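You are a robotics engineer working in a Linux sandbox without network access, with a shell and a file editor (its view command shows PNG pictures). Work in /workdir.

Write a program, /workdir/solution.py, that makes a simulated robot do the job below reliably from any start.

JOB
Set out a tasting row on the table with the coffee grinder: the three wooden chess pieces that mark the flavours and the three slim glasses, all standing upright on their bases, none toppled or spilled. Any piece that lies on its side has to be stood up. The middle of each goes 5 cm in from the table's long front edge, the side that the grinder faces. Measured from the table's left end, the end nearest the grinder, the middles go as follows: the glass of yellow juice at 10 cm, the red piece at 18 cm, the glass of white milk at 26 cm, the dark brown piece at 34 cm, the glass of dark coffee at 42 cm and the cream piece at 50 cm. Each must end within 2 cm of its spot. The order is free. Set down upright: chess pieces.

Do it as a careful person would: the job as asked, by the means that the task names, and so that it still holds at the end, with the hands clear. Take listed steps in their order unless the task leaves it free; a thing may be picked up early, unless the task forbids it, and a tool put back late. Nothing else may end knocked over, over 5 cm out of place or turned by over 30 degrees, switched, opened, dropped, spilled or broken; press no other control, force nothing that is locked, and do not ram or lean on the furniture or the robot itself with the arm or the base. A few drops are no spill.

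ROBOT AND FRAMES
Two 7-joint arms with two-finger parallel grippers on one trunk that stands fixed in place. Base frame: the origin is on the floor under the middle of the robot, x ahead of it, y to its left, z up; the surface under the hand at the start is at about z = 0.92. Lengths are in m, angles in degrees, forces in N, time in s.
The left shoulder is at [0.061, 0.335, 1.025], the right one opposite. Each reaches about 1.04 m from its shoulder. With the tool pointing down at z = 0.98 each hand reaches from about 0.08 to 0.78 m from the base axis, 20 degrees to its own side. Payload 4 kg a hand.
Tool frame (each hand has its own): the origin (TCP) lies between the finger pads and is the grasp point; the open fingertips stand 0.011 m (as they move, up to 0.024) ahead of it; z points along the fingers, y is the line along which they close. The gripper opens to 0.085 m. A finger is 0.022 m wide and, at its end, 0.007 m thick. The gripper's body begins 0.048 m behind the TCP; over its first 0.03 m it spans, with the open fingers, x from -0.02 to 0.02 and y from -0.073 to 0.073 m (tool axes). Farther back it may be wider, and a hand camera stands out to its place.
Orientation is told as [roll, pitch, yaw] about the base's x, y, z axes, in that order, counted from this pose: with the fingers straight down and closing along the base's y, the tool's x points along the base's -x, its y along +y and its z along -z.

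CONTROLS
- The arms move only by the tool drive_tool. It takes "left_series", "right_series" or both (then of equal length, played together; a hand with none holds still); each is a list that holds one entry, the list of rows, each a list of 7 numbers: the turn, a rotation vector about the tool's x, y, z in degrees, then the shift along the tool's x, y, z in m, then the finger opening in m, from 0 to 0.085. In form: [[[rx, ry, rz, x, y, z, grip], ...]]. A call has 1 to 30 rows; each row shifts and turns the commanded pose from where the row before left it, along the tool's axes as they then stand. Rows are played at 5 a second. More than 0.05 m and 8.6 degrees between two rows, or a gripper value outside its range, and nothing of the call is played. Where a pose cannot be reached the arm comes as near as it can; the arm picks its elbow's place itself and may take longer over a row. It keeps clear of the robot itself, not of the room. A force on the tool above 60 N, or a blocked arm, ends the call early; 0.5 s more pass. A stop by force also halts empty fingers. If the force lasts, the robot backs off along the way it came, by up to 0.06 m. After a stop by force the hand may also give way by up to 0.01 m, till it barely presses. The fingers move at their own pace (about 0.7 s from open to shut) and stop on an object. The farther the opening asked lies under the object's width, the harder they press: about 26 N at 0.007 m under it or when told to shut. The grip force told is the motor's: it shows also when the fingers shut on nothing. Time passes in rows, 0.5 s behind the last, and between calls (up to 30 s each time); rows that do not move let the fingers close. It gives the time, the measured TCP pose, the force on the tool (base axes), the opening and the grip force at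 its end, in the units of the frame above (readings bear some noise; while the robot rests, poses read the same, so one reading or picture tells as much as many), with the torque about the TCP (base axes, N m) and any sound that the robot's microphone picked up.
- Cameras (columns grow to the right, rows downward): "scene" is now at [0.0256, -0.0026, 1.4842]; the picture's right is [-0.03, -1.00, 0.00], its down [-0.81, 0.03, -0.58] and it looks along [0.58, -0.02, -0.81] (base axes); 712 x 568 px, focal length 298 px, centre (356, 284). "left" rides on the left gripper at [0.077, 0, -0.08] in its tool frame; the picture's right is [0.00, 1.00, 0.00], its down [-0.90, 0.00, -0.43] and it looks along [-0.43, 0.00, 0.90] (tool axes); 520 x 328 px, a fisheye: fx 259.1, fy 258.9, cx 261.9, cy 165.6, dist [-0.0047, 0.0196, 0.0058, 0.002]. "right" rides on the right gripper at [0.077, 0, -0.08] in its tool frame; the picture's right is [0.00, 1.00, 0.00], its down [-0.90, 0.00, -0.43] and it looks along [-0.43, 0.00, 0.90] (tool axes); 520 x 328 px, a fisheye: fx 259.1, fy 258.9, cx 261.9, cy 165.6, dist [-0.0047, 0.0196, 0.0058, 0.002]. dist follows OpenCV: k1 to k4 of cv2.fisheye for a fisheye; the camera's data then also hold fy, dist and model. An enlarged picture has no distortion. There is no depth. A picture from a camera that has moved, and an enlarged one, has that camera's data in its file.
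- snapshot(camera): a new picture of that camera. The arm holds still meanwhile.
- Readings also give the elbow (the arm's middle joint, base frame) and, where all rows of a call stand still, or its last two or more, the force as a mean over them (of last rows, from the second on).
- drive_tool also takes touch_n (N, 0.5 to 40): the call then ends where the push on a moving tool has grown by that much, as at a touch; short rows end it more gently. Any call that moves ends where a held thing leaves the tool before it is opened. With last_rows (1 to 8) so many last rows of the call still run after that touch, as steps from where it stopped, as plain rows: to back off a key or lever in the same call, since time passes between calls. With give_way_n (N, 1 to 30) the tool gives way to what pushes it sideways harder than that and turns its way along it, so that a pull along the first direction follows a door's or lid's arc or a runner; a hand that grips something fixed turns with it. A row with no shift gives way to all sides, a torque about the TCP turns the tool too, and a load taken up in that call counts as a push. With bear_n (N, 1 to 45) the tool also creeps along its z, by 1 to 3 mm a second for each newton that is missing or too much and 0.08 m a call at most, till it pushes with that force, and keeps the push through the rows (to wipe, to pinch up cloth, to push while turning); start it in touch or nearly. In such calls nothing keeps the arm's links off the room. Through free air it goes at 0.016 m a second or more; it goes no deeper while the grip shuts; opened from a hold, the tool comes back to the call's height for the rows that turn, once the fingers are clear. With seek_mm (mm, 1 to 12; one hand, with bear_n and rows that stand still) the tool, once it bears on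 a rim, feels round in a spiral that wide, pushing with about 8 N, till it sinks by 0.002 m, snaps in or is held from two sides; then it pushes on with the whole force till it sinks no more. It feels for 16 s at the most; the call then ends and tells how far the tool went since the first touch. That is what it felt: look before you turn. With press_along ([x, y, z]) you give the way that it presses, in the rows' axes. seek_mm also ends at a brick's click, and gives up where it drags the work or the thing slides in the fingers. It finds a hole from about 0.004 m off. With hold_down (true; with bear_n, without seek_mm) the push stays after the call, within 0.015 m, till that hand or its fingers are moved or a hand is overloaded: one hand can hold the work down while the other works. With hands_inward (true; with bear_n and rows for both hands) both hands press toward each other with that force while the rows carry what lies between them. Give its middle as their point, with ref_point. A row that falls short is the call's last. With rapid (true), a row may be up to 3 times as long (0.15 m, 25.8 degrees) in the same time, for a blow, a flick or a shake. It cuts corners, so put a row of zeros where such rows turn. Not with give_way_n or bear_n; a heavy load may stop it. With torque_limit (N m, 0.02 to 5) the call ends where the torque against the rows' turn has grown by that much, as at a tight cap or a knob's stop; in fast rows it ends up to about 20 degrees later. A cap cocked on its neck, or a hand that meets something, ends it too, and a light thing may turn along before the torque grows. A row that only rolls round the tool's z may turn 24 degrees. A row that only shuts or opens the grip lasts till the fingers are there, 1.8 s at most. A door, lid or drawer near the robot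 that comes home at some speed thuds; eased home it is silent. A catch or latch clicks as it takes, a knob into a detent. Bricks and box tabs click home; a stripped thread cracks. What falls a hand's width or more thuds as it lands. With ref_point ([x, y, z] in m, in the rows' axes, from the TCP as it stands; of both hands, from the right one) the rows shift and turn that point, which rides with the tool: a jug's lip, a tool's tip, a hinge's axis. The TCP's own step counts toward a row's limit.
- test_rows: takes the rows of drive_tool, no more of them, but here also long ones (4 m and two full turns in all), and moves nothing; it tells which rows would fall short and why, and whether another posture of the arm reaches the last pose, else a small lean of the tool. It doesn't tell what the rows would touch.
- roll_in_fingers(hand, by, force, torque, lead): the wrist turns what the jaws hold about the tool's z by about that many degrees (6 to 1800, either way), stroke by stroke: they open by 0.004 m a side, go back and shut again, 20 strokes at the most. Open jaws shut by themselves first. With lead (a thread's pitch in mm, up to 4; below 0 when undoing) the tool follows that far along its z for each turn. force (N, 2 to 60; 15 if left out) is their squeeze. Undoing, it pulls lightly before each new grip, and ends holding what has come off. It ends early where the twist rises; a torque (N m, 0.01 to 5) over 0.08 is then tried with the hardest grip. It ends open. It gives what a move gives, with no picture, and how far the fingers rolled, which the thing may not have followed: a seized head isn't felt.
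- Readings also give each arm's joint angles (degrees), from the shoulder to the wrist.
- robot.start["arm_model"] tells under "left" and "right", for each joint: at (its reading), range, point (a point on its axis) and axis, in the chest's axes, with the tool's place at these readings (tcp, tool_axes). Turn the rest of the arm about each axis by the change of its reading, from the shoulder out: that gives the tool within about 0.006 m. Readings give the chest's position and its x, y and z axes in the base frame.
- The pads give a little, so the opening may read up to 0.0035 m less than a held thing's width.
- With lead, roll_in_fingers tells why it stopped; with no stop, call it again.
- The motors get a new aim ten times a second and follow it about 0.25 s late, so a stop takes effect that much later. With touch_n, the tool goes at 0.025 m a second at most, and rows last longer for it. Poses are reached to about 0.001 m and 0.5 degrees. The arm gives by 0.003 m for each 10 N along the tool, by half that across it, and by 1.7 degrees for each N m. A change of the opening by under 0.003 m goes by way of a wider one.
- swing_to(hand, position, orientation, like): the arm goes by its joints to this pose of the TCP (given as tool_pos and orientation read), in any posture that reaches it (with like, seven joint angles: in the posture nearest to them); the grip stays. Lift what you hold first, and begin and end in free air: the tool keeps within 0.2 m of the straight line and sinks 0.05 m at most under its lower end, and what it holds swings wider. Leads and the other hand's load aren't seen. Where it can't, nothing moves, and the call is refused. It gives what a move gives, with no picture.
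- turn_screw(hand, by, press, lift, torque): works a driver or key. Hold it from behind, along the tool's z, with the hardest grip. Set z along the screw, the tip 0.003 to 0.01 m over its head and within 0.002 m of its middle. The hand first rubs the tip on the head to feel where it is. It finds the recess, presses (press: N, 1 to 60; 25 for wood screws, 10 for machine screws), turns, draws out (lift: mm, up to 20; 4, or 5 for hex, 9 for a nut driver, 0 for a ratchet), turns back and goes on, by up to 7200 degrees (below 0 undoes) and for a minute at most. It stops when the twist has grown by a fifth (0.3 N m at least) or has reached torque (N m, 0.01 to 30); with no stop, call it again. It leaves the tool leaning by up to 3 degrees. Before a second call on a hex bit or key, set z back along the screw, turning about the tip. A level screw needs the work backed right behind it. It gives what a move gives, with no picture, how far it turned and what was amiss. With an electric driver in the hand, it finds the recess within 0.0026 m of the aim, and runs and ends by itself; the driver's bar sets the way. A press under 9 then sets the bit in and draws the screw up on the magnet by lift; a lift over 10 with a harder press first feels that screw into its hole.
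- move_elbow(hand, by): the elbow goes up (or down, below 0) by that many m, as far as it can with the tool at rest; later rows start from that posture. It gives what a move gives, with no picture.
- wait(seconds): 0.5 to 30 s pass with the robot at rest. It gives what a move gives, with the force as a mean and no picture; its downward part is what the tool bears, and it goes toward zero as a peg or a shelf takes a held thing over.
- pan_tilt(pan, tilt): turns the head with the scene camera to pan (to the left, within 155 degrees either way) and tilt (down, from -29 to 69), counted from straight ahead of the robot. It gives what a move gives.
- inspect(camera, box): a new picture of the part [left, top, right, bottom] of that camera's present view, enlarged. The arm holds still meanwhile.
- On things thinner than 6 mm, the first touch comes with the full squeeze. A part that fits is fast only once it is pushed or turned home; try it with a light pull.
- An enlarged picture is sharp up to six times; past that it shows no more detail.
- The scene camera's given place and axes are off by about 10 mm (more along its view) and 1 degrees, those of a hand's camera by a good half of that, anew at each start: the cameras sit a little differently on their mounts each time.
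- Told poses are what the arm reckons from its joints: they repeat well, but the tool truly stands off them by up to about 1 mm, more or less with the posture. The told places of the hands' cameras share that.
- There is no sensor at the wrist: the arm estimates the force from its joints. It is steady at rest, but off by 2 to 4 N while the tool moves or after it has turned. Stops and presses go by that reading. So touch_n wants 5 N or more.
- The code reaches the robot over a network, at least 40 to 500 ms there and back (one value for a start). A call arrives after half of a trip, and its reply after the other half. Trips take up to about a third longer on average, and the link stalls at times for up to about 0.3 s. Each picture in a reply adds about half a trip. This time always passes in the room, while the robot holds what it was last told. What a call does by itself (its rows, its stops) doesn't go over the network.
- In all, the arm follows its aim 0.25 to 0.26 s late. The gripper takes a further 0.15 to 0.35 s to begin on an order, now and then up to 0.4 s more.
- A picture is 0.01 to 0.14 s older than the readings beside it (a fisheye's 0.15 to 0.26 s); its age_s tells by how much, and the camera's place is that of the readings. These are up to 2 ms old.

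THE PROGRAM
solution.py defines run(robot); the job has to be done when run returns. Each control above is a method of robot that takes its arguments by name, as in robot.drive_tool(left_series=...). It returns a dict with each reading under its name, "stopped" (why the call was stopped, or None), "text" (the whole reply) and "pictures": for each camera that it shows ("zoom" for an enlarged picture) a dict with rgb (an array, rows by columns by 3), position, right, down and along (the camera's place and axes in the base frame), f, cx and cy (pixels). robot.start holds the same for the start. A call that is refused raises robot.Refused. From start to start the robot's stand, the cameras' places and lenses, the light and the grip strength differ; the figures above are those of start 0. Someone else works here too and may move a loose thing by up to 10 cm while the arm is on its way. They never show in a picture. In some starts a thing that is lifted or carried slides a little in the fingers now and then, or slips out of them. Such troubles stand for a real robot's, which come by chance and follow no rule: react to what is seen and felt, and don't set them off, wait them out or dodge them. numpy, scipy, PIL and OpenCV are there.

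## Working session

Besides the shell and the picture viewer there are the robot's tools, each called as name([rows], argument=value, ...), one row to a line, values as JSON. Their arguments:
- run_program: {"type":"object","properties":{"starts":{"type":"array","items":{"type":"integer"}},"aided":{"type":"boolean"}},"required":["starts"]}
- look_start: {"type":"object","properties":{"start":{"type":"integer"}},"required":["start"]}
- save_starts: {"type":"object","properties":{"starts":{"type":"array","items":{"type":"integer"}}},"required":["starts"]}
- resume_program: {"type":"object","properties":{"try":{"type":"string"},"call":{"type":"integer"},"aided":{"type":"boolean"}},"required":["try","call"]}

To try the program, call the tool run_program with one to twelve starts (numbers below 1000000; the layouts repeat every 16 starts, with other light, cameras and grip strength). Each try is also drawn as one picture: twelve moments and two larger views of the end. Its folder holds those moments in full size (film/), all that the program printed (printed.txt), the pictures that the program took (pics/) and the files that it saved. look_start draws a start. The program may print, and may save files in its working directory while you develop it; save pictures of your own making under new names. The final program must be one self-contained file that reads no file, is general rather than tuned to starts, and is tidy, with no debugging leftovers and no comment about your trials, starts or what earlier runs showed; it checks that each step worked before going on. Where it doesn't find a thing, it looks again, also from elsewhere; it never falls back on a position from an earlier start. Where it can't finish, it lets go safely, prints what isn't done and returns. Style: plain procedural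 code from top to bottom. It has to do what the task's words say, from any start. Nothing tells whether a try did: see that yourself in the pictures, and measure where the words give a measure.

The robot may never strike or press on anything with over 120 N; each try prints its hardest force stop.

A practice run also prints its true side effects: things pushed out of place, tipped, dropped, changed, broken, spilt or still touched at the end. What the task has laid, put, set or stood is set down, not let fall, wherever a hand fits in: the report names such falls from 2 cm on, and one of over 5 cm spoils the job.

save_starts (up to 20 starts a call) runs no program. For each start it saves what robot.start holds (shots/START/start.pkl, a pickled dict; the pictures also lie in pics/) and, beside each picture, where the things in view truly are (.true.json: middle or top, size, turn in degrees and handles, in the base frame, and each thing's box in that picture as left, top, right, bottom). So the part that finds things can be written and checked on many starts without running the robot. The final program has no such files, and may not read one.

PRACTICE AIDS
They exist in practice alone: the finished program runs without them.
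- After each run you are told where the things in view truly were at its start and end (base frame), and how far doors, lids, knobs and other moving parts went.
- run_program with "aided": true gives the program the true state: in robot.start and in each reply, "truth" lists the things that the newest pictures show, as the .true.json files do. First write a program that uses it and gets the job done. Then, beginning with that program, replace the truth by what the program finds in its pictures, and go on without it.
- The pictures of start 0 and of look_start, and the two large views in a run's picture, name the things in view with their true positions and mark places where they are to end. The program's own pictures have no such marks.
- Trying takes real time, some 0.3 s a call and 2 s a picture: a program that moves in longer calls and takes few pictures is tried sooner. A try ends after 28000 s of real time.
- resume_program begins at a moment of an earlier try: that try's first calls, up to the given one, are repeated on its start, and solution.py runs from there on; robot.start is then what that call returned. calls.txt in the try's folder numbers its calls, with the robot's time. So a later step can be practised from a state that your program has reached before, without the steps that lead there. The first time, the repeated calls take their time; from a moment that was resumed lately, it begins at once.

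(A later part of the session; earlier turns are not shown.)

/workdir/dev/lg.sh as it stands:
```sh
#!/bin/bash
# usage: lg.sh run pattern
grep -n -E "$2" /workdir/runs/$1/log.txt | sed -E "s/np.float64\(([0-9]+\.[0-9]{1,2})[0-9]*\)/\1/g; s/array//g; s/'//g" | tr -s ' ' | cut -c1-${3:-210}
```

```bash
cd /workdir && dev/lg.sh 011_start5 'CHOSEN|TROUBLE|turned|STOP|REFUSED|\* ' 200 | head -60; ls runs/011_start5; cat runs/011_start5/printed.txt
```

```text
173:CHOSEN red 0s {cost: 5.15, hand: left, opening: 0.042, grasp: ([ 0.6653, 0.2465, 0.9478, -18.241 , 20. ]), release: ([ 0.5303, 0.2552, 0.9478, -33.241 , 20. ])}
195: * red [0.677, 0.242, 0.929] -111.0 94
198: * red [0.678, 0.241, 0.943] -111.0 94
200: * red [0.54, 0.247, 0.943] -125.0 94
201: * red [0.54, 0.247, 0.942] -125.0 94
202: # 109 182s drive l [0.5306, 0.2552, 0.9475] [-0.1, 20.0, 147.0] g 0.0118 q [ -8 19 -13 108 -9 36 36] STOP stopped in row 11 (left hand): the force on the tool changed by as much as 
203: * red [0.54, 0.247, 0.929] -125.0 94
205: * red [0.54, 0.246, 0.928] -125.0 95
225:CHOSEN red 0s {cost: 0.43, hand: left, opening: 0.042, grasp: ([ 0.5289, 0.2527, 0.9478, 146.5894, -20. ]), release: ([ 0.4746, 0.2409, 0.9564, 41.5894, 75. ])}
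246: * red [0.541, 0.247, 0.928] -126.0 95
249: * red [0.541, 0.248, 0.941] -126.0 94
251: * red [0.504, 0.254, 0.96] -166.0 47
252: # 133 225s drive l [0.4814, 0.2426, 0.9732] [-0.5, 64.8, -126.8] g 0.0 q [ 72 37 31 114 55 61 -138] STOP stopped in row 13 (left hand): the held thing left the tool; the commanded 
253: * red [0.476, 0.215, 0.929] 159.0 94
254:TROUBLE move_thing it slipped out of the fingers
272:CHOSEN red 0s {cost: 0.44, hand: left, opening: 0.042, grasp: ([ 0.4709, 0.2039, 0.9478, -106.908 , -20. ]), release: ([ 0.4802, 0.2722, 0.9564, -61.908 , 75. ])}
293: * red [0.475, 0.216, 0.929] 158.0 94
296: * red [0.475, 0.216, 0.943] 159.0 94
298: * red [0.489, 0.255, 0.963] -110.0 2
300: turned 0.5087954119085225
301: # 159 273s drive l [0.4804, 0.2721, 0.9533] [0.0, 75.5, 118.5] g 0.0129 q [-50 44 -19 126 -75 65 165] STOP stopped in row 11 (left hand): the force on the tool changed by as much as 
302: * red [0.489, 0.255, 0.947] -110.0 2
304: * red [0.489, 0.254, 0.947] -110.0 0
324:CHOSEN cream 0s {cost: 0.48, hand: right, opening: 0.042, grasp: ([ 0.6035, -0.1024, 0.9478, 93.5896, -20. ]), release: ([ 0.4683, -0.0616, 0.9565, -11.4104, 75. ])}
344: * cream [0.606, -0.116, 0.929] 180.0 95
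347: * cream [0.606, -0.116, 0.941] 180.0 95
349: * cream [0.54, -0.08, 0.956] 143.0 47
351: * cream [0.488, -0.065, 0.954] 98.0 0
353: turned 1.3905544492906188
354: # 187 321s drive r [0.4683, -0.0612, 0.9594] [0.3, 74.9, 169.0] g 0.0118 q [ 94 44 33 127 -89 -52 13] STOP stopped in row 9 (right hand): the force on the tool changed by as much as 
355: * cream [0.488, -0.065, 0.945] 98.0 0
387:CHOSEN dark 6s {cost: 6.41, hand: right, opening: 0.042, grasp: ([ 0.6099, -0.416 , 0.9478, -97.8718, 20. ]), release: ([ 0.5381, 0.0103, 0.9478, -67.8718, 20. ])}
406: * dark [0.607, -0.415, 0.932] 3.0 102
409: * dark [0.606, -0.416, 0.971] 3.0 102
411: * dark [0.552, -0.209, 0.97] 14.0 102
413: * dark [0.538, 0.013, 0.943] 26.0 103
414: * dark [0.538, 0.012, 0.943] 26.0 103
415: # 215 383s drive r [0.5374, 0.011, 0.9479] [0.1, 19.9, 112.6] g 0.0118 q [ 49 48 9 55 12 85 -112] STOP stopped in row 10 (right hand): the force on the tool changed by as much as
416: * dark [0.538, 0.012, 0.931] 26.0 103
418: * dark [0.536, 0.01, 0.928] 25.0 95
438:CHOSEN dark 0s {cost: 0.72, hand: right, opening: 0.042, grasp: ([ 0.5405, -0.003 , 0.9478, -66.271 , -20. ]), release: ([ 0.4687, 0.0965, 0.9565, -6.271 , 75. ])}
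500: * dark [0.535, 0.01, 0.929] 26.0 97
503: * dark [0.535, 0.01, 0.943] 26.0 97
505: * dark [0.489, 0.095, 0.953] 61.0 4
506: * dark [0.489, 0.095, 0.954] 61.0 4
507: * dark [0.489, 0.095, 0.953] 61.0 4
509: turned 2.098189699127559
510: # 242 435s drive r [0.4687, 0.0965, 0.9605] [-0.4, 72.8, 173.3] g 0.0118 q [ 94 48 28 102 76 54 -142] STOP stopped in row 8 (right hand): the force on the tool changed by as much as 
511: * dark [0.489, 0.095, 0.946] 61.0 4
512: # 243 436s drive r [0.4685, 0.0966, 0.9605] [1.2, 72.8, 174.7] g 0.0118 q [ 94 49 28 102 75 54 -142] STOP stopped in row 4 (right hand): the force on the tool changed by as much as 
514: * dark [0.487, 0.095, 0.945] 61.0 0
534:CHOSEN juice 0s {cost: 0.00, hand: left, opening: 0.072, grasp: ([ 0.6308, 0.3501, 0.986 , 0. , 20. ]), release: ([ 0.49 , 0.3343, 0.986 , 0. , 20. ])}
555: * juice [0.63, 0.35, 0.981] -90.0 0
557: * juice [0.491, 0.334, 0.981] -90.0 1
558: # 268 480s drive l [0.4911, 0.3344, 0.9861] [0.0, 19.6, 179.8] g 0.0374 q [ -2 8 -1 113 0 39 2] STOP stopped in row 11 (left hand): the force on the tool changed by as much as 
559: * juice [0.492, 0.333, 0.969] -90.0 1
561: * juice [0.491, 0.333, 0.969] -90.0 0
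581:CHOSEN milk 0s {cost: 0.65, hand: left, opening: 0.072, grasp: ([ 0.6901, 0.0898, 0.986 , -20. , 32. ]), release: ([ 0.4893, 0.1743, 0.986 , -5. , 32. ])}
599: * milk [0.69, 0.089, 0.969] -91.0 0
602: * milk [0.689, 0.088, 0.982] -90.0 0
calls.txt
dump.pkl
film
film.png
log.txt
pics
printed.txt
solution.py
Trouble with the red piece: it slipped out of the fingers
The tasting row is set out.
```

View /workdir/runs/011_start5/film.png

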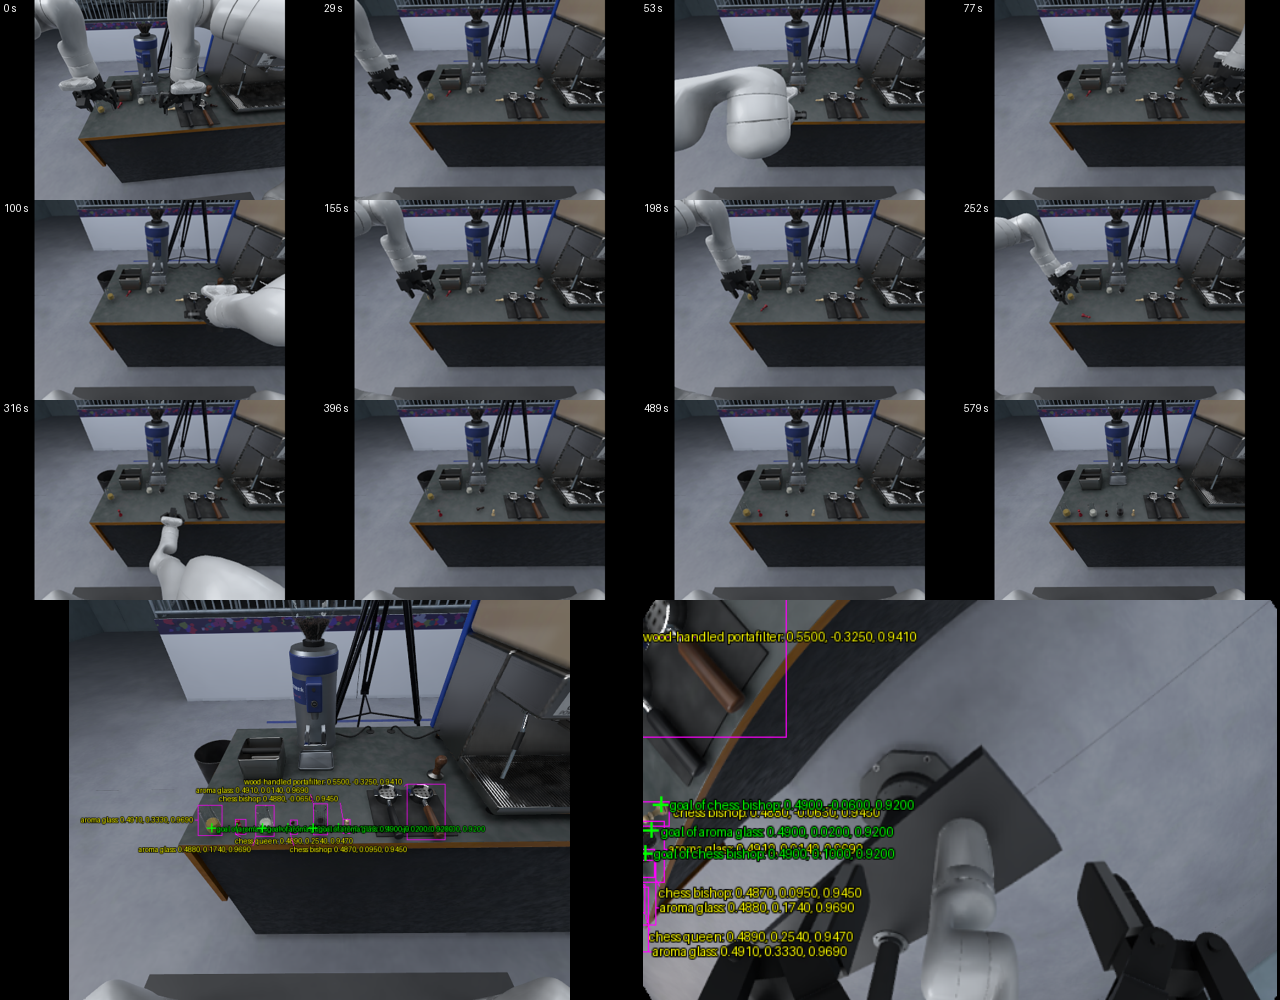

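```bash
cd /workdir && ls runs; grep -l "held thing left" runs/*/log.txt runs/*/printed.txt 2>/dev/null; for f in $(grep -l "held thing left" runs/*/log.txt 2>/dev/null); do echo == $f; grep -n -B5 -A2 "held thing left" $f | tr -s ' ' | cut -c1-170; done
```

```text
002_start0
003_start0
004_start1
004_start2
004_start3
004_start4
004_start5
004_start6
005_start10
005_start11
005_start16
005_start7
005_start8
005_start9
006_start5
007_start5
008_start7
009_start20
009_start21
009_start22
009_start23
009_start24
009_start25
009_start26
009_start27
009_start28
009_start29
009_start30
009_start31
010_start32
010_start34
010_start7
011_start1
011_start32
011_start5
011_start7
runs/008_start7/log.txt
runs/011_start5/log.txt
runs/004_start1/printed.txt
runs/004_start5/printed.txt
== runs/008_start7/log.txt
490- fit dark 1 0.65 [ 0.5563 -0.4153 0.9289] hd -91 rise -4 err [-1.7 0.7 -2.1] tilt -8
491- # 295 385s drive r [0.5564, -0.4137, 0.9471] [0.0, 20.1, 89.3] g 0.0419 q [ 16 32 21 87 10 63 -93] 
492- # 296 387s drive r [0.5563, -0.4137, 0.9474] [-0.1, 20.1, 89.3] g 0.012 q [ 16 32 21 87 10 63 -93] 
493- * dark [0.557, -0.416, 0.932] 2.0 102
494- route 34 top 0.99 mid [ 0.5005 -0.1624 0.984 -71.4445 20.0492]
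495: # 297 390s drive r [0.5566, -0.4136, 0.9909] [-0.1, 20.1, 89.3] g 0.0 q [ 16 30 21 82 10 69 -91] STOP stopped in row 7 (right hand): the held thing left the tool; th
496- * dark [0.555, -0.43, 0.928] 2.0 95
497-TROUBLE move_thing it slipped out of the fingers
== runs/011_start5/log.txt
247- route 0.0 31 top 0.98 mid [ 0.5048 0.2475 0.9798 94.01 27.8399]
248- # 131 218s drive l [0.534, 0.254, 0.9608] [0.2, -20.1, -33.7] g 0.0126 q [ 23 18 27 107 -29 43 -126] 
249- * red [0.541, 0.248, 0.941] -126.0 94
250- # 132 222s drive l [0.5051, 0.2473, 0.9798] [0.2, 27.6, -85.9] g 0.0126 q [ 42 33 26 83 12 78 -116] 
251- * red [0.504, 0.254, 0.96] -166.0 47
252: # 133 225s drive l [0.4814, 0.2426, 0.9732] [-0.5, 64.8, -126.8] g 0.0 q [ 72 37 31 114 55 61 -138] STOP stopped in row 13 (left hand): the held thing left the tool;
253- * red [0.476, 0.215, 0.929] 159.0 94
254-TROUBLE move_thing it slipped out of the fingers
```

```bash
cd /workdir && sed -n 436,500p runs/011_start5/log.txt | cut -c1-150 | tr -s ' ' | grep -v rim; for r in 7; do dev/lg.sh 011_start$r 'CHOSEN|TROUBLE|turned|REFUSED|\* (milk|juice|coffee)' 170; done
```

```text
 # 223 404s swing r [0.3589, -0.0991, 1.1299] [0.1, -0.1, -141.8] g 0.0851 q [37 9 -1 82 0 90 0] 
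 # 224 test right every row is in reach
CHOSEN dark 0s {'cost': np.float64(0.7266503058254213), 'hand': 'right', 'opening': 0.042, 'grasp': array([ 0.5405, -0.003 , 0.9478, -66.271 , -20
 # 225 408s drive r [0.5167, 0.0504, 1.0802] [-0.3, 15.0, 113.5] g 0.0851 q [ 51 48 18 28 1 108 -105] 
 # 227 snapshot {'camera': 'right'}
 # 228 inspect {'camera': 'scene', 'box': [166, 178, 395, 408]}
 # 229 inspect {'camera': 'scene', 'box': [366, 179, 595, 408]}
 fit red 1 0.91 [0.488 0.2539 0.947 ] hd 0 rise 90 err [-1. -0.1 0. ] tilt 0
 fit cream 1 0.90 [ 0.4876 -0.0673 0.945 ] hd 0 rise 90 err [-0.4 -2.3 0. ] tilt 0
 # 231 inspect {'camera': 'right', 'box': [195, 56, 340, 200]}
 fit dark 1 0.81 [0.5357 0.0082 0.9285] hd -66 rise -5 err [-0.3 -1.8 0.5] tilt 0
 # 232 416s drive r [0.5414, -0.0036, 0.9829] [0.2, -19.9, 113.9] g 0.0422 q [ 26 40 4 64 -23 78 -83] 
 # 234 inspect {'camera': 'right', 'box': [180, 85, 363, 268]}
 fit dark 2 0.74 [0.5359 0.0082 0.9276] hd -66 rise -3 err [-0.1 -1.8 -0.4] tilt -2
 fit dark 1 0.68 [0.5363 0.0082 0.9276] hd -66 rise -3 err [ 0.3 -1.8 -0.4] tilt -2
 # 235 420s drive r [0.5404, -0.0037, 0.948] [0.0, -20.3, 114.0] g 0.0422 q [ 25 41 4 69 -24 73 -81] 
 # 236 422s drive r [0.5404, -0.0037, 0.9483] [-0.1, -20.3, 114.0] g 0.0118 q [ 26 41 4 69 -24 73 -81] 
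 * dark [0.535, 0.01, 0.929] 26.0 97
169:CHOSEN red 0s {cost: 5.16, hand: left, opening: 0.042, grasp: ([ 0.617 , 0.2447, 0.9478, -17.6766, 20. ]), release: ([ 0.4806, 0.2554, 0.9478, -32.6766, 20. ])}
221:CHOSEN red 0s {cost: 0.45, hand: left, opening: 0.042, grasp: ([ 0.4808, 0.2519, 0.9478, 146.6247, -20. ]), release: ([ 0.4249, 0.2412, 0.9564, 41.6247, 75. ])}
252: turned -0.42527784481765707
275:CHOSEN cream 0s {cost: 0.41, hand: right, opening: 0.042, grasp: ([ 0.5542, -0.1047, 0.9478, 92.2819, -20. ]), release: ([ 0.4187, -0.0609, 0.9565, -12.7181, 75. ])}
304: turned 2.5607104604020634
339:CHOSEN dark 5s {cost: 6.33, hand: right, opening: 0.042, grasp: ([ 0.5581, -0.4153, 0.9478, -98.1244, 20. ]), release: ([ 0.4886, 0.0904, 0.9478, -53.1244, 20. ])}
390:CHOSEN dark 0s {cost: 0.57, hand: left, opening: 0.042, grasp: ([ 0.495 , 0.0751, 0.9478, -53.6504, -20. ]), release: ([ 0.4203, 0.0872, 0.9565, 21.3496, 75. ])}
421: turned -2.192054321134293
445:CHOSEN juice 0s {cost: 0.01, hand: left, opening: 0.072, grasp: ([ 0.5817, 0.3492, 0.986 , 0. , 20. ]), release: ([ 0.4404, 0.3346, 0.986 , 0. , 20. ])}
466: * juice [0.58, 0.35, 0.982] -90.0 0
468: * juice [0.443, 0.335, 0.976] -89.0 1
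470: * juice [0.443, 0.335, 0.969] -89.0 1
473: * juice [0.443, 0.335, 0.969] -89.0 0
493:CHOSEN milk 0s {cost: 0.64, hand: left, opening: 0.072, grasp: ([ 0.6412, 0.0869, 0.986 , -80. , 20. ]), release: ([ 0.4397, 0.1746, 0.986 , -5. , 20. ])}
511: * milk [0.642, 0.09, 0.969] -89.0 0
514: * milk [0.643, 0.09, 0.981] -89.0 0
516: * milk [0.448, 0.176, 0.97] -4.0 2
517: * milk [0.448, 0.176, 0.969] -4.0 2
520: * milk [0.448, 0.177, 0.969] -4.0 0
540:CHOSEN coffee 0s {cost: 0.50, hand: left, opening: 0.072, grasp: ([ 0.647 , -0.0028, 0.986 , -40. , 20. ]), release: ([ 0.439 , 0.0146, 0.986 , -10. , 20. ])}
559: * coffee [0.651, 0.001, 0.981] -90.0 0
561: * coffee [0.439, 0.014, 0.983] -60.0 0
562: * coffee [0.44, 0.014, 0.982] -60.0 0
564: * coffee [0.44, 0.015, 0.969] -60.0 0
```

run_program(starts=[35,36,37,38,39,40,41,42], aided=true)

```text
start 35: the program ran to its end; ended at 613 s after 304 calls; force stops 0; side effects: none; picture: runs/012_start35/film.png
truly, at the start (base frame, m): chess queen middle [0.627, 0.292, 0.928], turned -110.0 degrees; machine table top [0.53, 0.05, 0.92], turned -90.0 degrees; chess bishop middle [0.558, -0.366, 0.931], turned 2.0 degrees; chess bishop middle [0.556, -0.066, 0.928], turned -180.0 degrees; aroma glass middle [0.58, 0.4, 0.969], turned -90.0 degrees; aroma glass middle [0.64, 0.14, 0.969], turned -90.0 degrees; aroma glass middle [0.65, 0.05, 0.969], turned -90.0 degrees; black-handled portafilter middle [0.5, -0.16, 0.941], turned -90.0 degrees; tamping mat middle [0.51, -0.22, 0.923], turned -90.0 degrees; wood-handled portafilter middle [0.5, -0.275, 0.941], turned -90.0 degrees; grinder power switch middle [0.776, 0.08, 1.208], turned to 50.0 degrees (shut 0.0, open 50.0); grind key middle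 [0.797, 0.08, 1.155], slid to -0.0 (shut 0.0, open 0.002); grinder catch tray middle [0.792, 0.08, 0.927], turned -90.0 degrees; knock box middle [0.75, 0.28, 0.967], turned -90.0 degrees
truly, at the end (base frame, m): chess queen middle [0.44, 0.302, 0.947], turned 170.0 degrees; machine table top [0.53, 0.05, 0.92], turned -90.0 degrees; chess bishop middle [0.439, 0.144, 0.945], turned 96.0 degrees; chess bishop middle [0.439, -0.015, 0.945], turned 111.0 degrees; aroma glass middle [0.441, 0.383, 0.969], turned -90.0 degrees; aroma glass middle [0.44, 0.224, 0.969], turned -15.0 degrees; aroma glass middle [0.439, 0.064, 0.969], turned -32.0 degrees; wood-handled portafilter middle [0.5, -0.275, 0.941], turned -90.0 degrees; tamping mat middle [0.51, -0.22, 0.923], turned -90.0 degrees
truly, parts that move: grinder power switch turns from 0 (shut) to 50 (open) degrees: 50 at the start, 50 to 50 on the way, 50 at the end; grind key slides from 0 (shut) to 2 (open) mm: -0 at the start, -0 to -0 on the way, -0 at the end
The tasting row is set out.

start 36: the simulator could not run this start; take another

start 37: the program ran to its end; ended at 694 s after 307 calls; force stops 0; side effects: none; picture: runs/012_start37/film.png
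truly, at the start (base frame, m): chess queen middle [0.677, 0.242, 0.928], turned -110.0 degrees; machine table top [0.58, 0.0, 0.92], turned -90.0 degrees; chess bishop middle [0.608, -0.416, 0.931], turned 2.0 degrees; chess bishop middle [0.606, -0.116, 0.928], turned -180.0 degrees; aroma glass middle [0.63, 0.35, 0.969], turned -90.0 degrees; aroma glass middle [0.69, 0.09, 0.969], turned -90.0 degrees; aroma glass middle [0.7, 0.0, 0.969], turned -90.0 degrees; black-handled portafilter middle [0.55, -0.21, 0.941], turned -90.0 degrees; tamping mat middle [0.56, -0.27, 0.923], turned -90.0 degrees; wood-handled portafilter middle [0.55, -0.325, 0.941], turned -90.0 degrees
truly, at the end (base frame, m): chess queen middle [0.489, 0.253, 0.947], turned 156.0 degrees; machine table top [0.58, 0.0, 0.92], turned -90.0 degrees; chess bishop middle [0.49, 0.094, 0.945], turned 65.0 degrees; chess bishop middle [0.49, -0.066, 0.945], turned 113.0 degrees; aroma glass middle [0.492, 0.333, 0.969], turned -90.0 degrees; aroma glass middle [0.491, 0.173, 0.969], turned -75.0 degrees; aroma glass middle [0.492, 0.014, 0.969], turned -60.0 degrees; espresso machine power switch middle [0.547, -0.56, 1.281], turned to 50.0 degrees (shut 0.0, open 50.0); wood-handled portafilter middle [0.55, -0.325, 0.941], turned -90.0 degrees
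truly, parts that move: espresso machine power switch turns from 0 (shut) to 50 (open) degrees: 50 at the start, 50 to 50 on the way, 50 at the end; grinder power switch turns from 0 (shut) to 50 (open) degrees: 50 at the start, 50 to 50 on the way, 50 at the end; grind key slides from 0 (shut) to 2 (open) mm: -0 at the start, -0 to -0 on the way, -0 at the end
The tasting row is set out.

start 38: the simulator could not run this start; take another

start 39: the program ran to its end; ended at 611 s after 297 calls; force stops 0; side effects: none; picture: runs/012_start39/film.png
truly, at the start (base frame, m): chess queen middle [0.627, 0.242, 0.928], turned -110.0 degrees; machine table top [0.53, 0.0, 0.92], turned -90.0 degrees; chess bishop middle [0.558, -0.416, 0.931], turned 2.0 degrees; chess bishop middle [0.556, -0.116, 0.928], turned -180.0 degrees; aroma glass middle [0.58, 0.35, 0.969], turned -90.0 degrees; aroma glass middle [0.64, 0.09, 0.969], turned -90.0 degrees; aroma glass middle [0.65, 0.0, 0.969], turned -90.0 degrees; black-handled portafilter middle [0.5, -0.21, 0.941], turned -90.0 degrees; tamping mat middle [0.51, -0.27, 0.923], turned -90.0 degrees; wood-handled portafilter middle [0.5, -0.325, 0.941], turned -90.0 degrees; knock box middle [0.75, 0.23, 0.967], turned -90.0 degrees; grinder power switch middle [0.775, 0.03, 1.208], turned to 50.0 degrees (shut 0.0, open 50.0); grind key middle [0.797, 0.03, 1.155], slid to -0.0 (shut 0.0, open 0.002)
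truly, at the end (base frame, m): chess queen middle [0.44, 0.255, 0.947], turned 155.0 degrees; machine table top [0.53, 0.0, 0.92], turned -90.0 degrees; chess bishop middle [0.439, 0.095, 0.945], turned 78.0 degrees; chess bishop middle [0.442, -0.064, 0.945], turned 95.0 degrees; aroma glass middle [0.442, 0.335, 0.969], turned -89.0 degrees; aroma glass middle [0.441, 0.176, 0.969], turned -15.0 degrees; aroma glass middle [0.442, 0.016, 0.969], turned -60.0 degrees; espresso machine power switch middle [0.497, -0.56, 1.281], turned to 50.0 degrees (shut 0.0, open 50.0); wood-handled portafilter middle [0.5, -0.325, 0.941], turned -90.0 degrees; tamping mat middle [0.51, -0.27, 0.923], turned -90.0 degrees; black-handled portafilter middle [0.5, -0.21, 0.941], turned -90.0 degrees
truly, parts that move: grinder power switch turns from 0 (shut) to 50 (open) degrees: 50 at the start, 50 to 50 on the way, 50 at the end; grind key slides from 0 (shut) to 2 (open) mm: -0 at the start, -0 to -0 on the way, -0 at the end; espresso machine power switch turns from 0 (shut) to 50 (open) degrees: 50 at the start, 50 to 50 on the way, 50 at the end
The tasting row is set out.

start 40: the program ran to its end; ended at 573 s after 323 calls; force stops 0; side effects: none; picture: runs/012_start40/film.png
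truly, at the start (base frame, m): chess queen middle [0.677, 0.242, 0.928], turned -110.0 degrees; machine table top [0.58, 0.0, 0.92], turned -90.0 degrees; chess bishop middle [0.608, -0.416, 0.931], turned 2.0 degrees; chess bishop middle [0.606, -0.116, 0.928], turned -180.0 degrees; aroma glass middle [0.63, 0.35, 0.969], turned -90.0 degrees; aroma glass middle [0.69, 0.09, 0.969], turned -90.0 degrees; aroma glass middle [0.7, 0.0, 0.969], turned -90.0 degrees; black-handled portafilter middle [0.55, -0.21, 0.941], turned -90.0 degrees; tamping mat middle [0.56, -0.27, 0.923], turned -90.0 degrees; wood-handled portafilter middle [0.55, -0.325, 0.941], turned -90.0 degrees
truly, at the end (base frame, m): chess queen middle [0.491, 0.255, 0.947], turned 154.0 degrees; machine table top [0.58, 0.0, 0.92], turned -90.0 degrees; chess bishop middle [0.49, 0.096, 0.945], turned 69.0 degrees; chess bishop middle [0.491, -0.064, 0.945], turned 100.0 degrees; aroma glass middle [0.492, 0.336, 0.969], turned -90.0 degrees; aroma glass middle [0.492, 0.176, 0.969], turned -75.0 degrees; aroma glass middle [0.492, 0.015, 0.969], turned -60.0 degrees; espresso machine power switch middle [0.547, -0.56, 1.281], turned to 50.0 degrees (shut 0.0, open 50.0); wood-handled portafilter middle [0.55, -0.325, 0.941], turned -90.0 degrees
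truly, parts that move: espresso machine power switch turns from 0 (shut) to 50 (open) degrees: 50 at the start, 50 to 50 on the way, 50 at the end; grinder power switch turns from 0 (shut) to 50 (open) degrees: 50 at the start, 50 to 50 on the way, 50 at the end; grind key slides from 0 (shut) to 2 (open) mm: -0 at the start, -0 to -0 on the way, -0 at the end
Trouble with the dark piece: it slipped out of the fingers
The tasting row is set out.

start 41: the simulator could not run this start; take another

start 42: the program ran to its end; ended at 601 s after 303 calls; force stops 0; side effects: none; picture: runs/012_start42/film.png
truly, at the start (base frame, m): chess queen middle [0.677, 0.242, 0.928], turned -110.0 degrees; machine table top [0.58, 0.0, 0.92], turned -90.0 degrees; chess bishop middle [0.608, -0.416, 0.931], turned 2.0 degrees; chess bishop middle [0.606, -0.116, 0.928], turned -180.0 degrees; aroma glass middle [0.63, 0.35, 0.969], turned -90.0 degrees; aroma glass middle [0.69, 0.09, 0.969], turned -90.0 degrees; aroma glass middle [0.7, 0.0, 0.969], turned -90.0 degrees; black-handled portafilter middle [0.55, -0.21, 0.941], turned -90.0 degrees; tamping mat middle [0.56, -0.27, 0.923], turned -90.0 degrees; wood-handled portafilter middle [0.55, -0.325, 0.941], turned -90.0 degrees
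truly, at the end (base frame, m): chess queen middle [0.49, 0.253, 0.947], turned 157.0 degrees; machine table top [0.58, 0.0, 0.92], turned -90.0 degrees; chess bishop middle [0.489, 0.094, 0.945], turned 74.0 degrees; chess bishop middle [0.491, -0.065, 0.945], turned 96.0 degrees; aroma glass middle [0.493, 0.335, 0.969], turned -90.0 degrees; aroma glass middle [0.49, 0.175, 0.969], turned -75.0 degrees; aroma glass middle [0.49, 0.014, 0.969], turned -105.0 degrees; espresso machine power switch middle [0.547, -0.56, 1.281], turned to 50.0 degrees (shut 0.0, open 50.0); wood-handled portafilter middle [0.55, -0.325, 0.941], turned -90.0 degrees
truly, parts that move: espresso machine power switch turns from 0 (shut) to 50 (open) degrees: 50 at the start, 50 to 50 on the way, 50 at the end; grinder power switch turns from 0 (shut) to 50 (open) degrees: 50 at the start, 50 to 50 on the way, 50 at the end; grind key slides from 0 (shut) to 2 (open) mm: -0 at the start, -0 to -0 on the way, -0 at the end
The tasting row is set out.
```

```bash
cd /workdir; grep -n -B12 -A4 "held thing left" runs/012_start40/log.txt | tr -s ' ' | cut -c1-170; cat > dev/jumps.py <<'E'
import sys,re,glob
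# list the truth changes of each run, compactly
for f in sys.argv[1:]:
    print('==',f); cur=None; out=[]
    for l in open(f'/workdir/runs/{f}/log.txt'):
        m=re.match(r'CHOSEN (\w+) .*?cost.: (?:np.float64\()?([\d.]{3,4}).*?hand.: .(\w)',l)
        if m: out.append(f'\n{m[1]}({m[3]} {m[2]}):'); cur=m[1]
        m=re.match(r'\s+\* (.*?) \[(.*?), (.*?), (.*?)\] (\S+) (\S+)',l)
        if m: out.append(('' if m[1]==cur else '!!'+m[1]+' ')+f'{float(m[2])*1000:.0f},{float(m[3])*1000:.0f},{float(m[4])*1000-920:.0f}/{m[6]}')
        if l.startswith('TROUBLE'): out.append('<<'+l.strip()+'>>')
    print(' '.join(out))
E
python3 dev/jumps.py 012_start39 012_start40 012_start42 | cut -c1-220
```

```text
316- fit dark 1 0.88 [ 0.6071 -0.4165 0.9285] hd -92 rise -5 err [-0.9 -0.5 -2.5] tilt -7
317- # 184 310s drive r [0.6081, -0.4156, 0.9831] [0.2, 20.0, 88.7] g 0.0422 q [ 12 37 18 70 10 74 -91] 
318- # 186 inspect {'camera': 'right', 'box': [168, 123, 339, 294]}
319- fit dark 2 0.80 [ 0.607 -0.4167 0.9305] hd -92 rise -5 err [-1. -0.7 -0.5] tilt -7
320- fit dark 1 0.71 [ 0.6071 -0.4168 0.9305] hd -92 rise -5 err [-0.9 -0.8 -0.5] tilt -7
321- # 187 314s drive r [0.6069, -0.4162, 0.947] [0.2, 20.0, 88.6] g 0.0422 q [ 12 38 18 75 10 68 -92] 
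322- # 188 316s drive r [0.6064, -0.4163, 0.9474] [0.2, 20.0, 88.6] g 0.0122 q [ 12 38 18 74 10 68 -92] 
323- * dark [0.607, -0.416, 0.932] 2.0 102
324- route 1.14 31 top 0.99 mid [ 0.5298 -0.2185 0.9861 -80.6184 20.0001]
325- # 189 318s drive r [0.6066, -0.4172, 0.9783] [-0.4, 19.9, 88.4] g 0.0 q [ 12 36 18 72 10 72 -91] 
326- * dark [0.606, -0.427, 0.928] 0.0 95
327-TROUBLE move_thing it slipped out of the fingers
328: # 191 320s drive r [0.6069, -0.417, 0.9781] [-0.4, 20.0, 88.4] g 0.0 q [ 12 37 18 72 10 72 -91] STOP stopped in row 1 (right hand): the held thing left the tool; the
329- # 192 323s drive r [0.4369, -0.3912, 1.1311] [-0.1, 0.1, 171.8] g 0.0851 q [-8 9 2 81 0 90 2] 
330- # 193 326s swing r [0.2372, -0.4824, 1.1598] [0.1, -0.1, 140.0] g 0.0851 q [-46 -11 -3 95 -1 96 2] 
331- # 194 inspect {'camera': 'scene', 'box': [190, 190, 384, 384]}
332- # 195 inspect {'camera': 'scene', 'box': [359, 190, 553, 384]}
== 012_start39

red(l 5.19): 627,242,9/93 628,242,24/93 490,252,23/94 490,252,22/94 489,252,9/94 489,251,8/95 
red(l 0.43): 487,248,9/95 487,248,21/95 451,255,38/48 440,255,40/2 441,256,27/2 440,255,27/0 
cream(r 0.42): 556,-116,9/94 556,-117,21/94 491,-78,36/47 442,-65,35/1 442,-65,35/1 441,-65,25/1 442,-64,25/0 
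dark(r 6.63): 556,-416,12/103 556,-416,47/103 501,-162,52/103 490,91,23/103 490,91,11/101 489,91,8/95 
dark(l 0.52): 489,91,9/94 490,91,23/94 439,95,35/0 439,95,25/0 
juice(l 0.01): 580,351,49/0 580,351,62/0 442,335,61/0 442,335,49/0 
milk(l 0.64): 641,90,49/0 641,90,61/0 442,176,63/0 441,176,62/0 441,176,49/0 
coffee(l 0.51): 650,0,60/0 442,16,61/0 442,16,49/0
== 012_start40

red(l 5.16): 677,242,9/94 677,242,24/94 541,251,24/94 541,250,23/94 542,250,8/95 
red(l 0.43): 542,250,9/94 543,250,24/94 503,254,37/47 491,256,37/1 491,255,37/1 491,255,27/0 
cream(r 0.50): 605,-117,9/96 605,-117,21/96 542,-78,37/49 491,-64,36/2 492,-64,36/2 492,-64,25/1 491,-64,25/0 
dark(r 6.40): 607,-416,12/102 606,-427,8/95 <<TROUBLE move_thing it slipped out of the fingers>> 
dark(r 6.41): 606,-427,9/95 606,-427,22/95 552,-220,53/95 541,13,21/95 541,12,21/95 541,12,8/95 
dark(r 0.71): 541,13,9/94 541,13,23/94 490,97,36/1 490,96,25/0 
juice(l 0.00): 630,349,49/0 630,349,61/0 492,335,62/1 493,335,61/1 493,335,49/1 492,336,49/0 
milk(l 0.72): 690,90,61/0 492,176,62/0 492,176,49/0 
coffee(l 0.55): 699,0,61/0 492,15,62/0 492,15,61/0 492,15,49/0
== 012_start42

red(l 5.16): 677,242,9/94 677,242,25/94 541,248,24/94 541,248,23/94 542,248,9/94 542,248,8/95 
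red(l 0.44): 542,248,9/95 542,248,22/95 504,253,37/48 490,253,36/0 490,253,36/1 490,253,36/0 490,253,27/1 490,253,27/0 
cream(r 0.53): 606,-116,9/95 606,-116,21/95 542,-79,35/48 491,-65,35/0 491,-65,25/0 
dark(r 6.70): 607,-416,12/102 607,-416,48/102 540,-208,48/102 541,12,20/102 542,12,20/102 542,13,11/102 540,12,8/95 
dark(r 0.74): 539,13,9/95 539,13,23/95 489,94,34/1 490,94,35/1 489,94,25/1 489,94,25/0 
juice(l 0.00): 630,350,61/0 494,334,62/0 493,335,49/0 
milk(l 0.72): 690,89,49/0 690,90,60/1 491,174,62/1 490,174,49/0 490,175,49/0 
coffee(r 0.69): 700,0,61/1 490,14,62/0 490,14,49/0
```

```bash
cd /workdir && python3 dev/jumps.py 011_start1 011_start32 012_start35 012_start37 | cut -c1-150; for s in 1 5; do grep -n -B3 "held thing left" runs/004_start$s/printed.txt | tr -s ' ' | cut -c1-160; done
```

```text
== 011_start1

red(l 5.16): 628,243,9/94 628,242,24/94 490,248,25/94 490,249,8/95 490,248,8/95 
red(l 0.44): 491,249,9/94 491,249,22/94 454,255,40/47 438,255,42/1 438,255,27/0 
cream(r 0.42): 557,-116,9/93 557,-116,22/93 490,-80,36/46 438,-64,35/2 439,-65,35/2 439,-66,25/2 439,-65,25/0 
dark(r 6.33): 557,-415,12/102 557,-415,43/102 479,-180,45/102 489,91,21/102 489,90,22/102 489,90,10/100 488,90,8/95 
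dark(l 0.56): 489,91,9/93 489,91,23/93 463,83,39/46 438,94,38/2 438,94,37/2 438,94,25/1 439,94,25/0 
juice(l 0.01): 581,350,62/1 439,335,61/1 440,335,49/1 440,335,49/0 
milk(l 0.64): 642,90,49/0 642,91,61/0 442,175,61/1 442,175,49/1 442,174,49/0 
coffee(l 0.50): 650,1,49/0 651,1,62/0 439,17,61/0 439,17,60/0 439,17,49/0
== 011_start32

red(l 5.14): 628,293,10/94 628,293,23/94 491,300,24/94 490,300,9/95 489,298,8/95 
red(l 0.45): 490,299,9/94 490,299,22/94 454,303,40/47 440,303,40/1 440,303,40/0 440,303,27/0 
cream(r 0.46): 557,-66,9/94 556,-66,21/94 490,-32,33/47 439,-14,34/1 440,-14,25/0 439,-15,25/1 439,-14,25/0 
dark(r 6.67): 556,-365,12/102 556,-365,47/102 502,-135,50/102 489,101,24/103 489,100,24/103 489,101,11/102 488,100,8/95 
dark(l 0.54): 488,101,9/94 488,100,22/94 464,112,38/46 439,144,37/1 439,145,37/1 440,144,25/0 440,144,25/0 
juice(l 0.05): 581,400,62/0 442,384,62/1 442,384,61/1 442,384,49/0 
milk(l 0.59): 641,140,49/0 641,140,62/0 442,224,62/1 441,224,49/0 
coffee(l 0.45): 650,49,49/0 650,50,61/0 442,65,61/0 441,65,49/0 441,64,49/0
== 012_start35

red(l 5.13): 627,291,9/95 627,291,24/95 492,297,24/95 492,297,8/95 
red(l 0.45): 493,298,9/94 492,298,22/94 455,301,37/42 440,305,36/8 440,305,36/8 440,303,41/1 440,303,27/1 440,302,27/0 
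cream(r 0.48): 556,-66,9/95 556,-66,21/95 490,-32,36/48 439,-15,36/1 439,-15,25/1 439,-15,25/0 
dark(r 6.36): 557,-365,12/102 557,-365,46/102 500,-134,53/102 487,101,22/102 488,100,22/102 487,101,11/102 486,101,8/95 
dark(l 0.55): 486,100,9/95 486,100,24/95 462,111,39/47 439,144,37/1 439,144,37/1 439,144,25/0 
juice(l 0.05): 442,383,49/0 441,383,49/0 
milk(l 0.59): 637,139,49/0 637,139,60/0 441,223,61/1 440,223,49/0 440,224,49/0 
coffee(l 0.62): 648,49,49/1 648,49,61/0 440,64,62/0 439,64,49/0
== 012_start37

red(l 5.15): 678,243,9/93 677,243,25/94 541,248,23/94 542,247,24/94 542,247,9/95 542,246,8/95 
red(l 0.44): 543,247,9/95 542,247,21/95 505,254,40/47 489,253,42/1 489,253,42/0 489,253,27/0 
cream(r 1.16): 
cream(r 0.69): 606,-116,9/94 606,-116,22/94 541,-82,36/46 489,-66,36/2 489,-66,35/2 489,-66,25/1 490,-66,25/0 
dark(r 6.40): 607,-416,12/102 607,-416,46/102 530,-206,50/102 540,49,23/102 540,48,23/102 540,49,11/101 539,47,8/95 
dark(r 0.99): 539,47,9/95 539,46,23/95 489,94,37/0 490,94,37/0 490,94,25/0 
juice(l 0.00): 630,351,49/0 630,351,61/0 492,333,61/0 492,333,49/0 
milk(l 0.88): 691,90,61/0 491,174,61/0 492,174,61/0 491,173,49/0 
coffee(l 0.58): 701,1,49/1 702,0,61/0 492,14,62/1 492,14,61/1 492,14,49/0
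68-pitch 75.00000757684063 [-0.0297 -0.0006 0.0299] [ 0.9659 0.0017 -0.2588]
69- 132.8 lift right [0.556, -0.1024, 0.9685] [0.0, -19.9, -89.9] F [-0.9, 1.7, -1.2] g 0.0124 20.8 q [ 28 44 -12 59 24 90 50] None []
70- * cream [0.556, -0.116, 0.949] 179.0 94
71: 139.1 carry right [0.4193, -0.06, 0.9718] [-0.4, 75.2, 174.4] F [-1.0, 0.0, -0.4] g 0.0 13.3 q [ 95 38 22 134 -86 -61 8] stopped in row 20 (right hand): the
51-pitch 75.0 [-0.03 -0.0009 0.0307] [ 0.9659 0. -0.2588]
52- 102.1 lift right [0.5313, 0.017, 0.9686] [0.0, -20.0, 172.1] F [-1.5, -0.5, -1.2] g 0.0126 31.5 q [ 27 57 -12 33 -4 106 -43] None []
53- * dark [0.517, 0.019, 0.948] 82.0 95
54: 106.0 carry right [0.4881, 0.0774, 0.9808] [0.3, 49.1, -167.9] F [-2.5, 0.2, -1.4] g 0.0 25.5 q [ 78 27 24 108 67 26 -105] stopped in row 16 (right hand): t
```

```bash
cd /workdir && dev/lg.sh 011_start32 'PLANS|test|CHOSEN' 220 | head -14; echo; awk '/CHOSEN cream/{c++} c==1' runs/012_start37/log.txt | grep -v " rim" | tr -s ' ' | cut -c1-180 | head -20
```

```text
86:PLANS red 1s 40 {cost: 1.89, hand: left, opening: 0.026, grasp: ([ 0.6176, 0.2962, 0.9478, 162.3938, -20. ]), release: ([ 0.4296, 0.2877, 0.9564, 57.3938, 75. ])}
89: # 73 test left left hand would fall short: row 11, 12, 13 (row 11: joint 6 at its end (1 is at the shoulder); short by 0.007 m and 4.0 degrees; another posture of th
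91: # 74 test left left hand would fall short: row 11, 12, 13, 14 (row 11: joint 6 at its end (1 is at the shoulder); short by 0.007 m and 4.0 degrees; another posture o
93: # 75 test left left hand would fall short: row 12, 13, 14 (row 12: joint 6 at its end (1 is at the shoulder); short by 0.018 m and 12.0 degrees; another posture of t
95: # 76 test left left hand would fall short: row 11, 12, 13 (row 11: joint 6 at its end (1 is at the shoulder); short by 0.018 m and 12.0 degrees; another posture of t
97: # 77 test left left hand would fall short: row 9, 10, 11, 26, 27, 28, 29, 30 (row 9: joint 6 at its end (1 is at the shoulder); short by 0.018 m and 12.0 degrees; an
99: # 78 test left left hand would fall short: row 11, 12, 13 (row 11: joint 6 at its end (1 is at the shoulder); short by 0.007 m and 4.0 degrees; another posture of th
101: # 79 test left left hand would fall short: row 11, 12, 13, 14 (row 11: joint 6 at its end (1 is at the shoulder); short by 0.007 m and 4.0 degrees; another posture o
103: # 80 test left left hand would fall short: row 12, 13, 14 (row 12: joint 6 at its end (1 is at the shoulder); short by 0.018 m and 12.0 degrees; another posture of t
105: # 81 test left left hand would fall short: row 11, 12, 13 (row 11: joint 6 at its end (1 is at the shoulder); short by 0.007 m and 4.0 degrees; another posture of th
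107: # 82 test left left hand would fall short: row 11, 12, 13 (row 11: joint 6 at its end (1 is at the shoulder); short by 0.018 m and 12.0 degrees; another posture of t
109: # 83 test left left hand would fall short: row 9, 10, 11, 26, 27, 28, 29, 30 (row 9: joint 6 at its end (1 is at the shoulder); short by 0.018 m and 12.0 degrees; an
111: # 84 test left left hand would fall short: row 12, 13 (row 12: joint 6 at its end (1 is at the shoulder); short by 0.025 m and 16.0 degrees; another posture of the a
113: # 85 test left left hand would fall short: row 12, 13, 14 (row 12: joint 6 at its end (1 is at the shoulder); short by 0.007 m and 4.0 degrees; another posture of th

CHOSEN cream 0s {'cost': np.float64(1.1627533408492554), 'hand': 'right', 'opening': 0.042, 'grasp': array([ 0.6035, -0.1293, 0.9478, -97.461 , -20. ]), 'release': array([ 0.4716, 
 # 141 328s drive r [0.6017, -0.0774, 1.0819] [-0.2, 14.2, 87.6] g 0.0853 q [ 34 54 20 16 -3 118 -115] right hand out of reach, approached as far as the arm can: row 19 (row 19: jo
 # 143 snapshot {'camera': 'right'}
 # 144 inspect {'camera': 'scene', 'box': [196, 189, 388, 381]}
 # 145 inspect {'camera': 'scene', 'box': [363, 189, 556, 382]}
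 fit red 1 0.89 [0.4889 0.2532 0.947 ] hd 0 rise 90 err [-0.1 0.2 0. ] tilt 0
 # 147 inspect {'camera': 'right', 'box': [177, 57, 324, 204]}
 fit cream 1 0.90 [ 0.6059 -0.1149 0.9285] hd 91 rise -5 err [-0.1 1.1 0.5] tilt 0
PLANS cream 1s 50 {'cost': np.float64(0.5681740846093), 'hand': 'right', 'opening': 0.042, 'grasp': array([ 0.6057, -0.1017, 0.9478, 91.1303, -20. ]), 'release': array([ 0.4706, -0
 route 0.0 31 top 0.98 mid [ 0.5381 -0.0815 0.9796 38.6303 27.5 ]
 # 148 test right right hand would fall short: row 28 (row 28: the arm would meet the robot's body; short by 0.012 m and 11.0 degrees; another posture of the arm reache
 route 0.0 33 top 0.98 mid [ 0.5391 -0.079 0.9796 31.1303 27.5 ]
 # 149 test right right hand would fall short: row 29 (row 29: the arm would meet the robot's body; short by 0.014 m and 14.0 degrees; another posture of the arm reache
 route 0.0 29 top 0.98 mid [ 0.5379 -0.0842 0.9796 46.1303 27.5 ]
 # 150 test right every row is in reach
```

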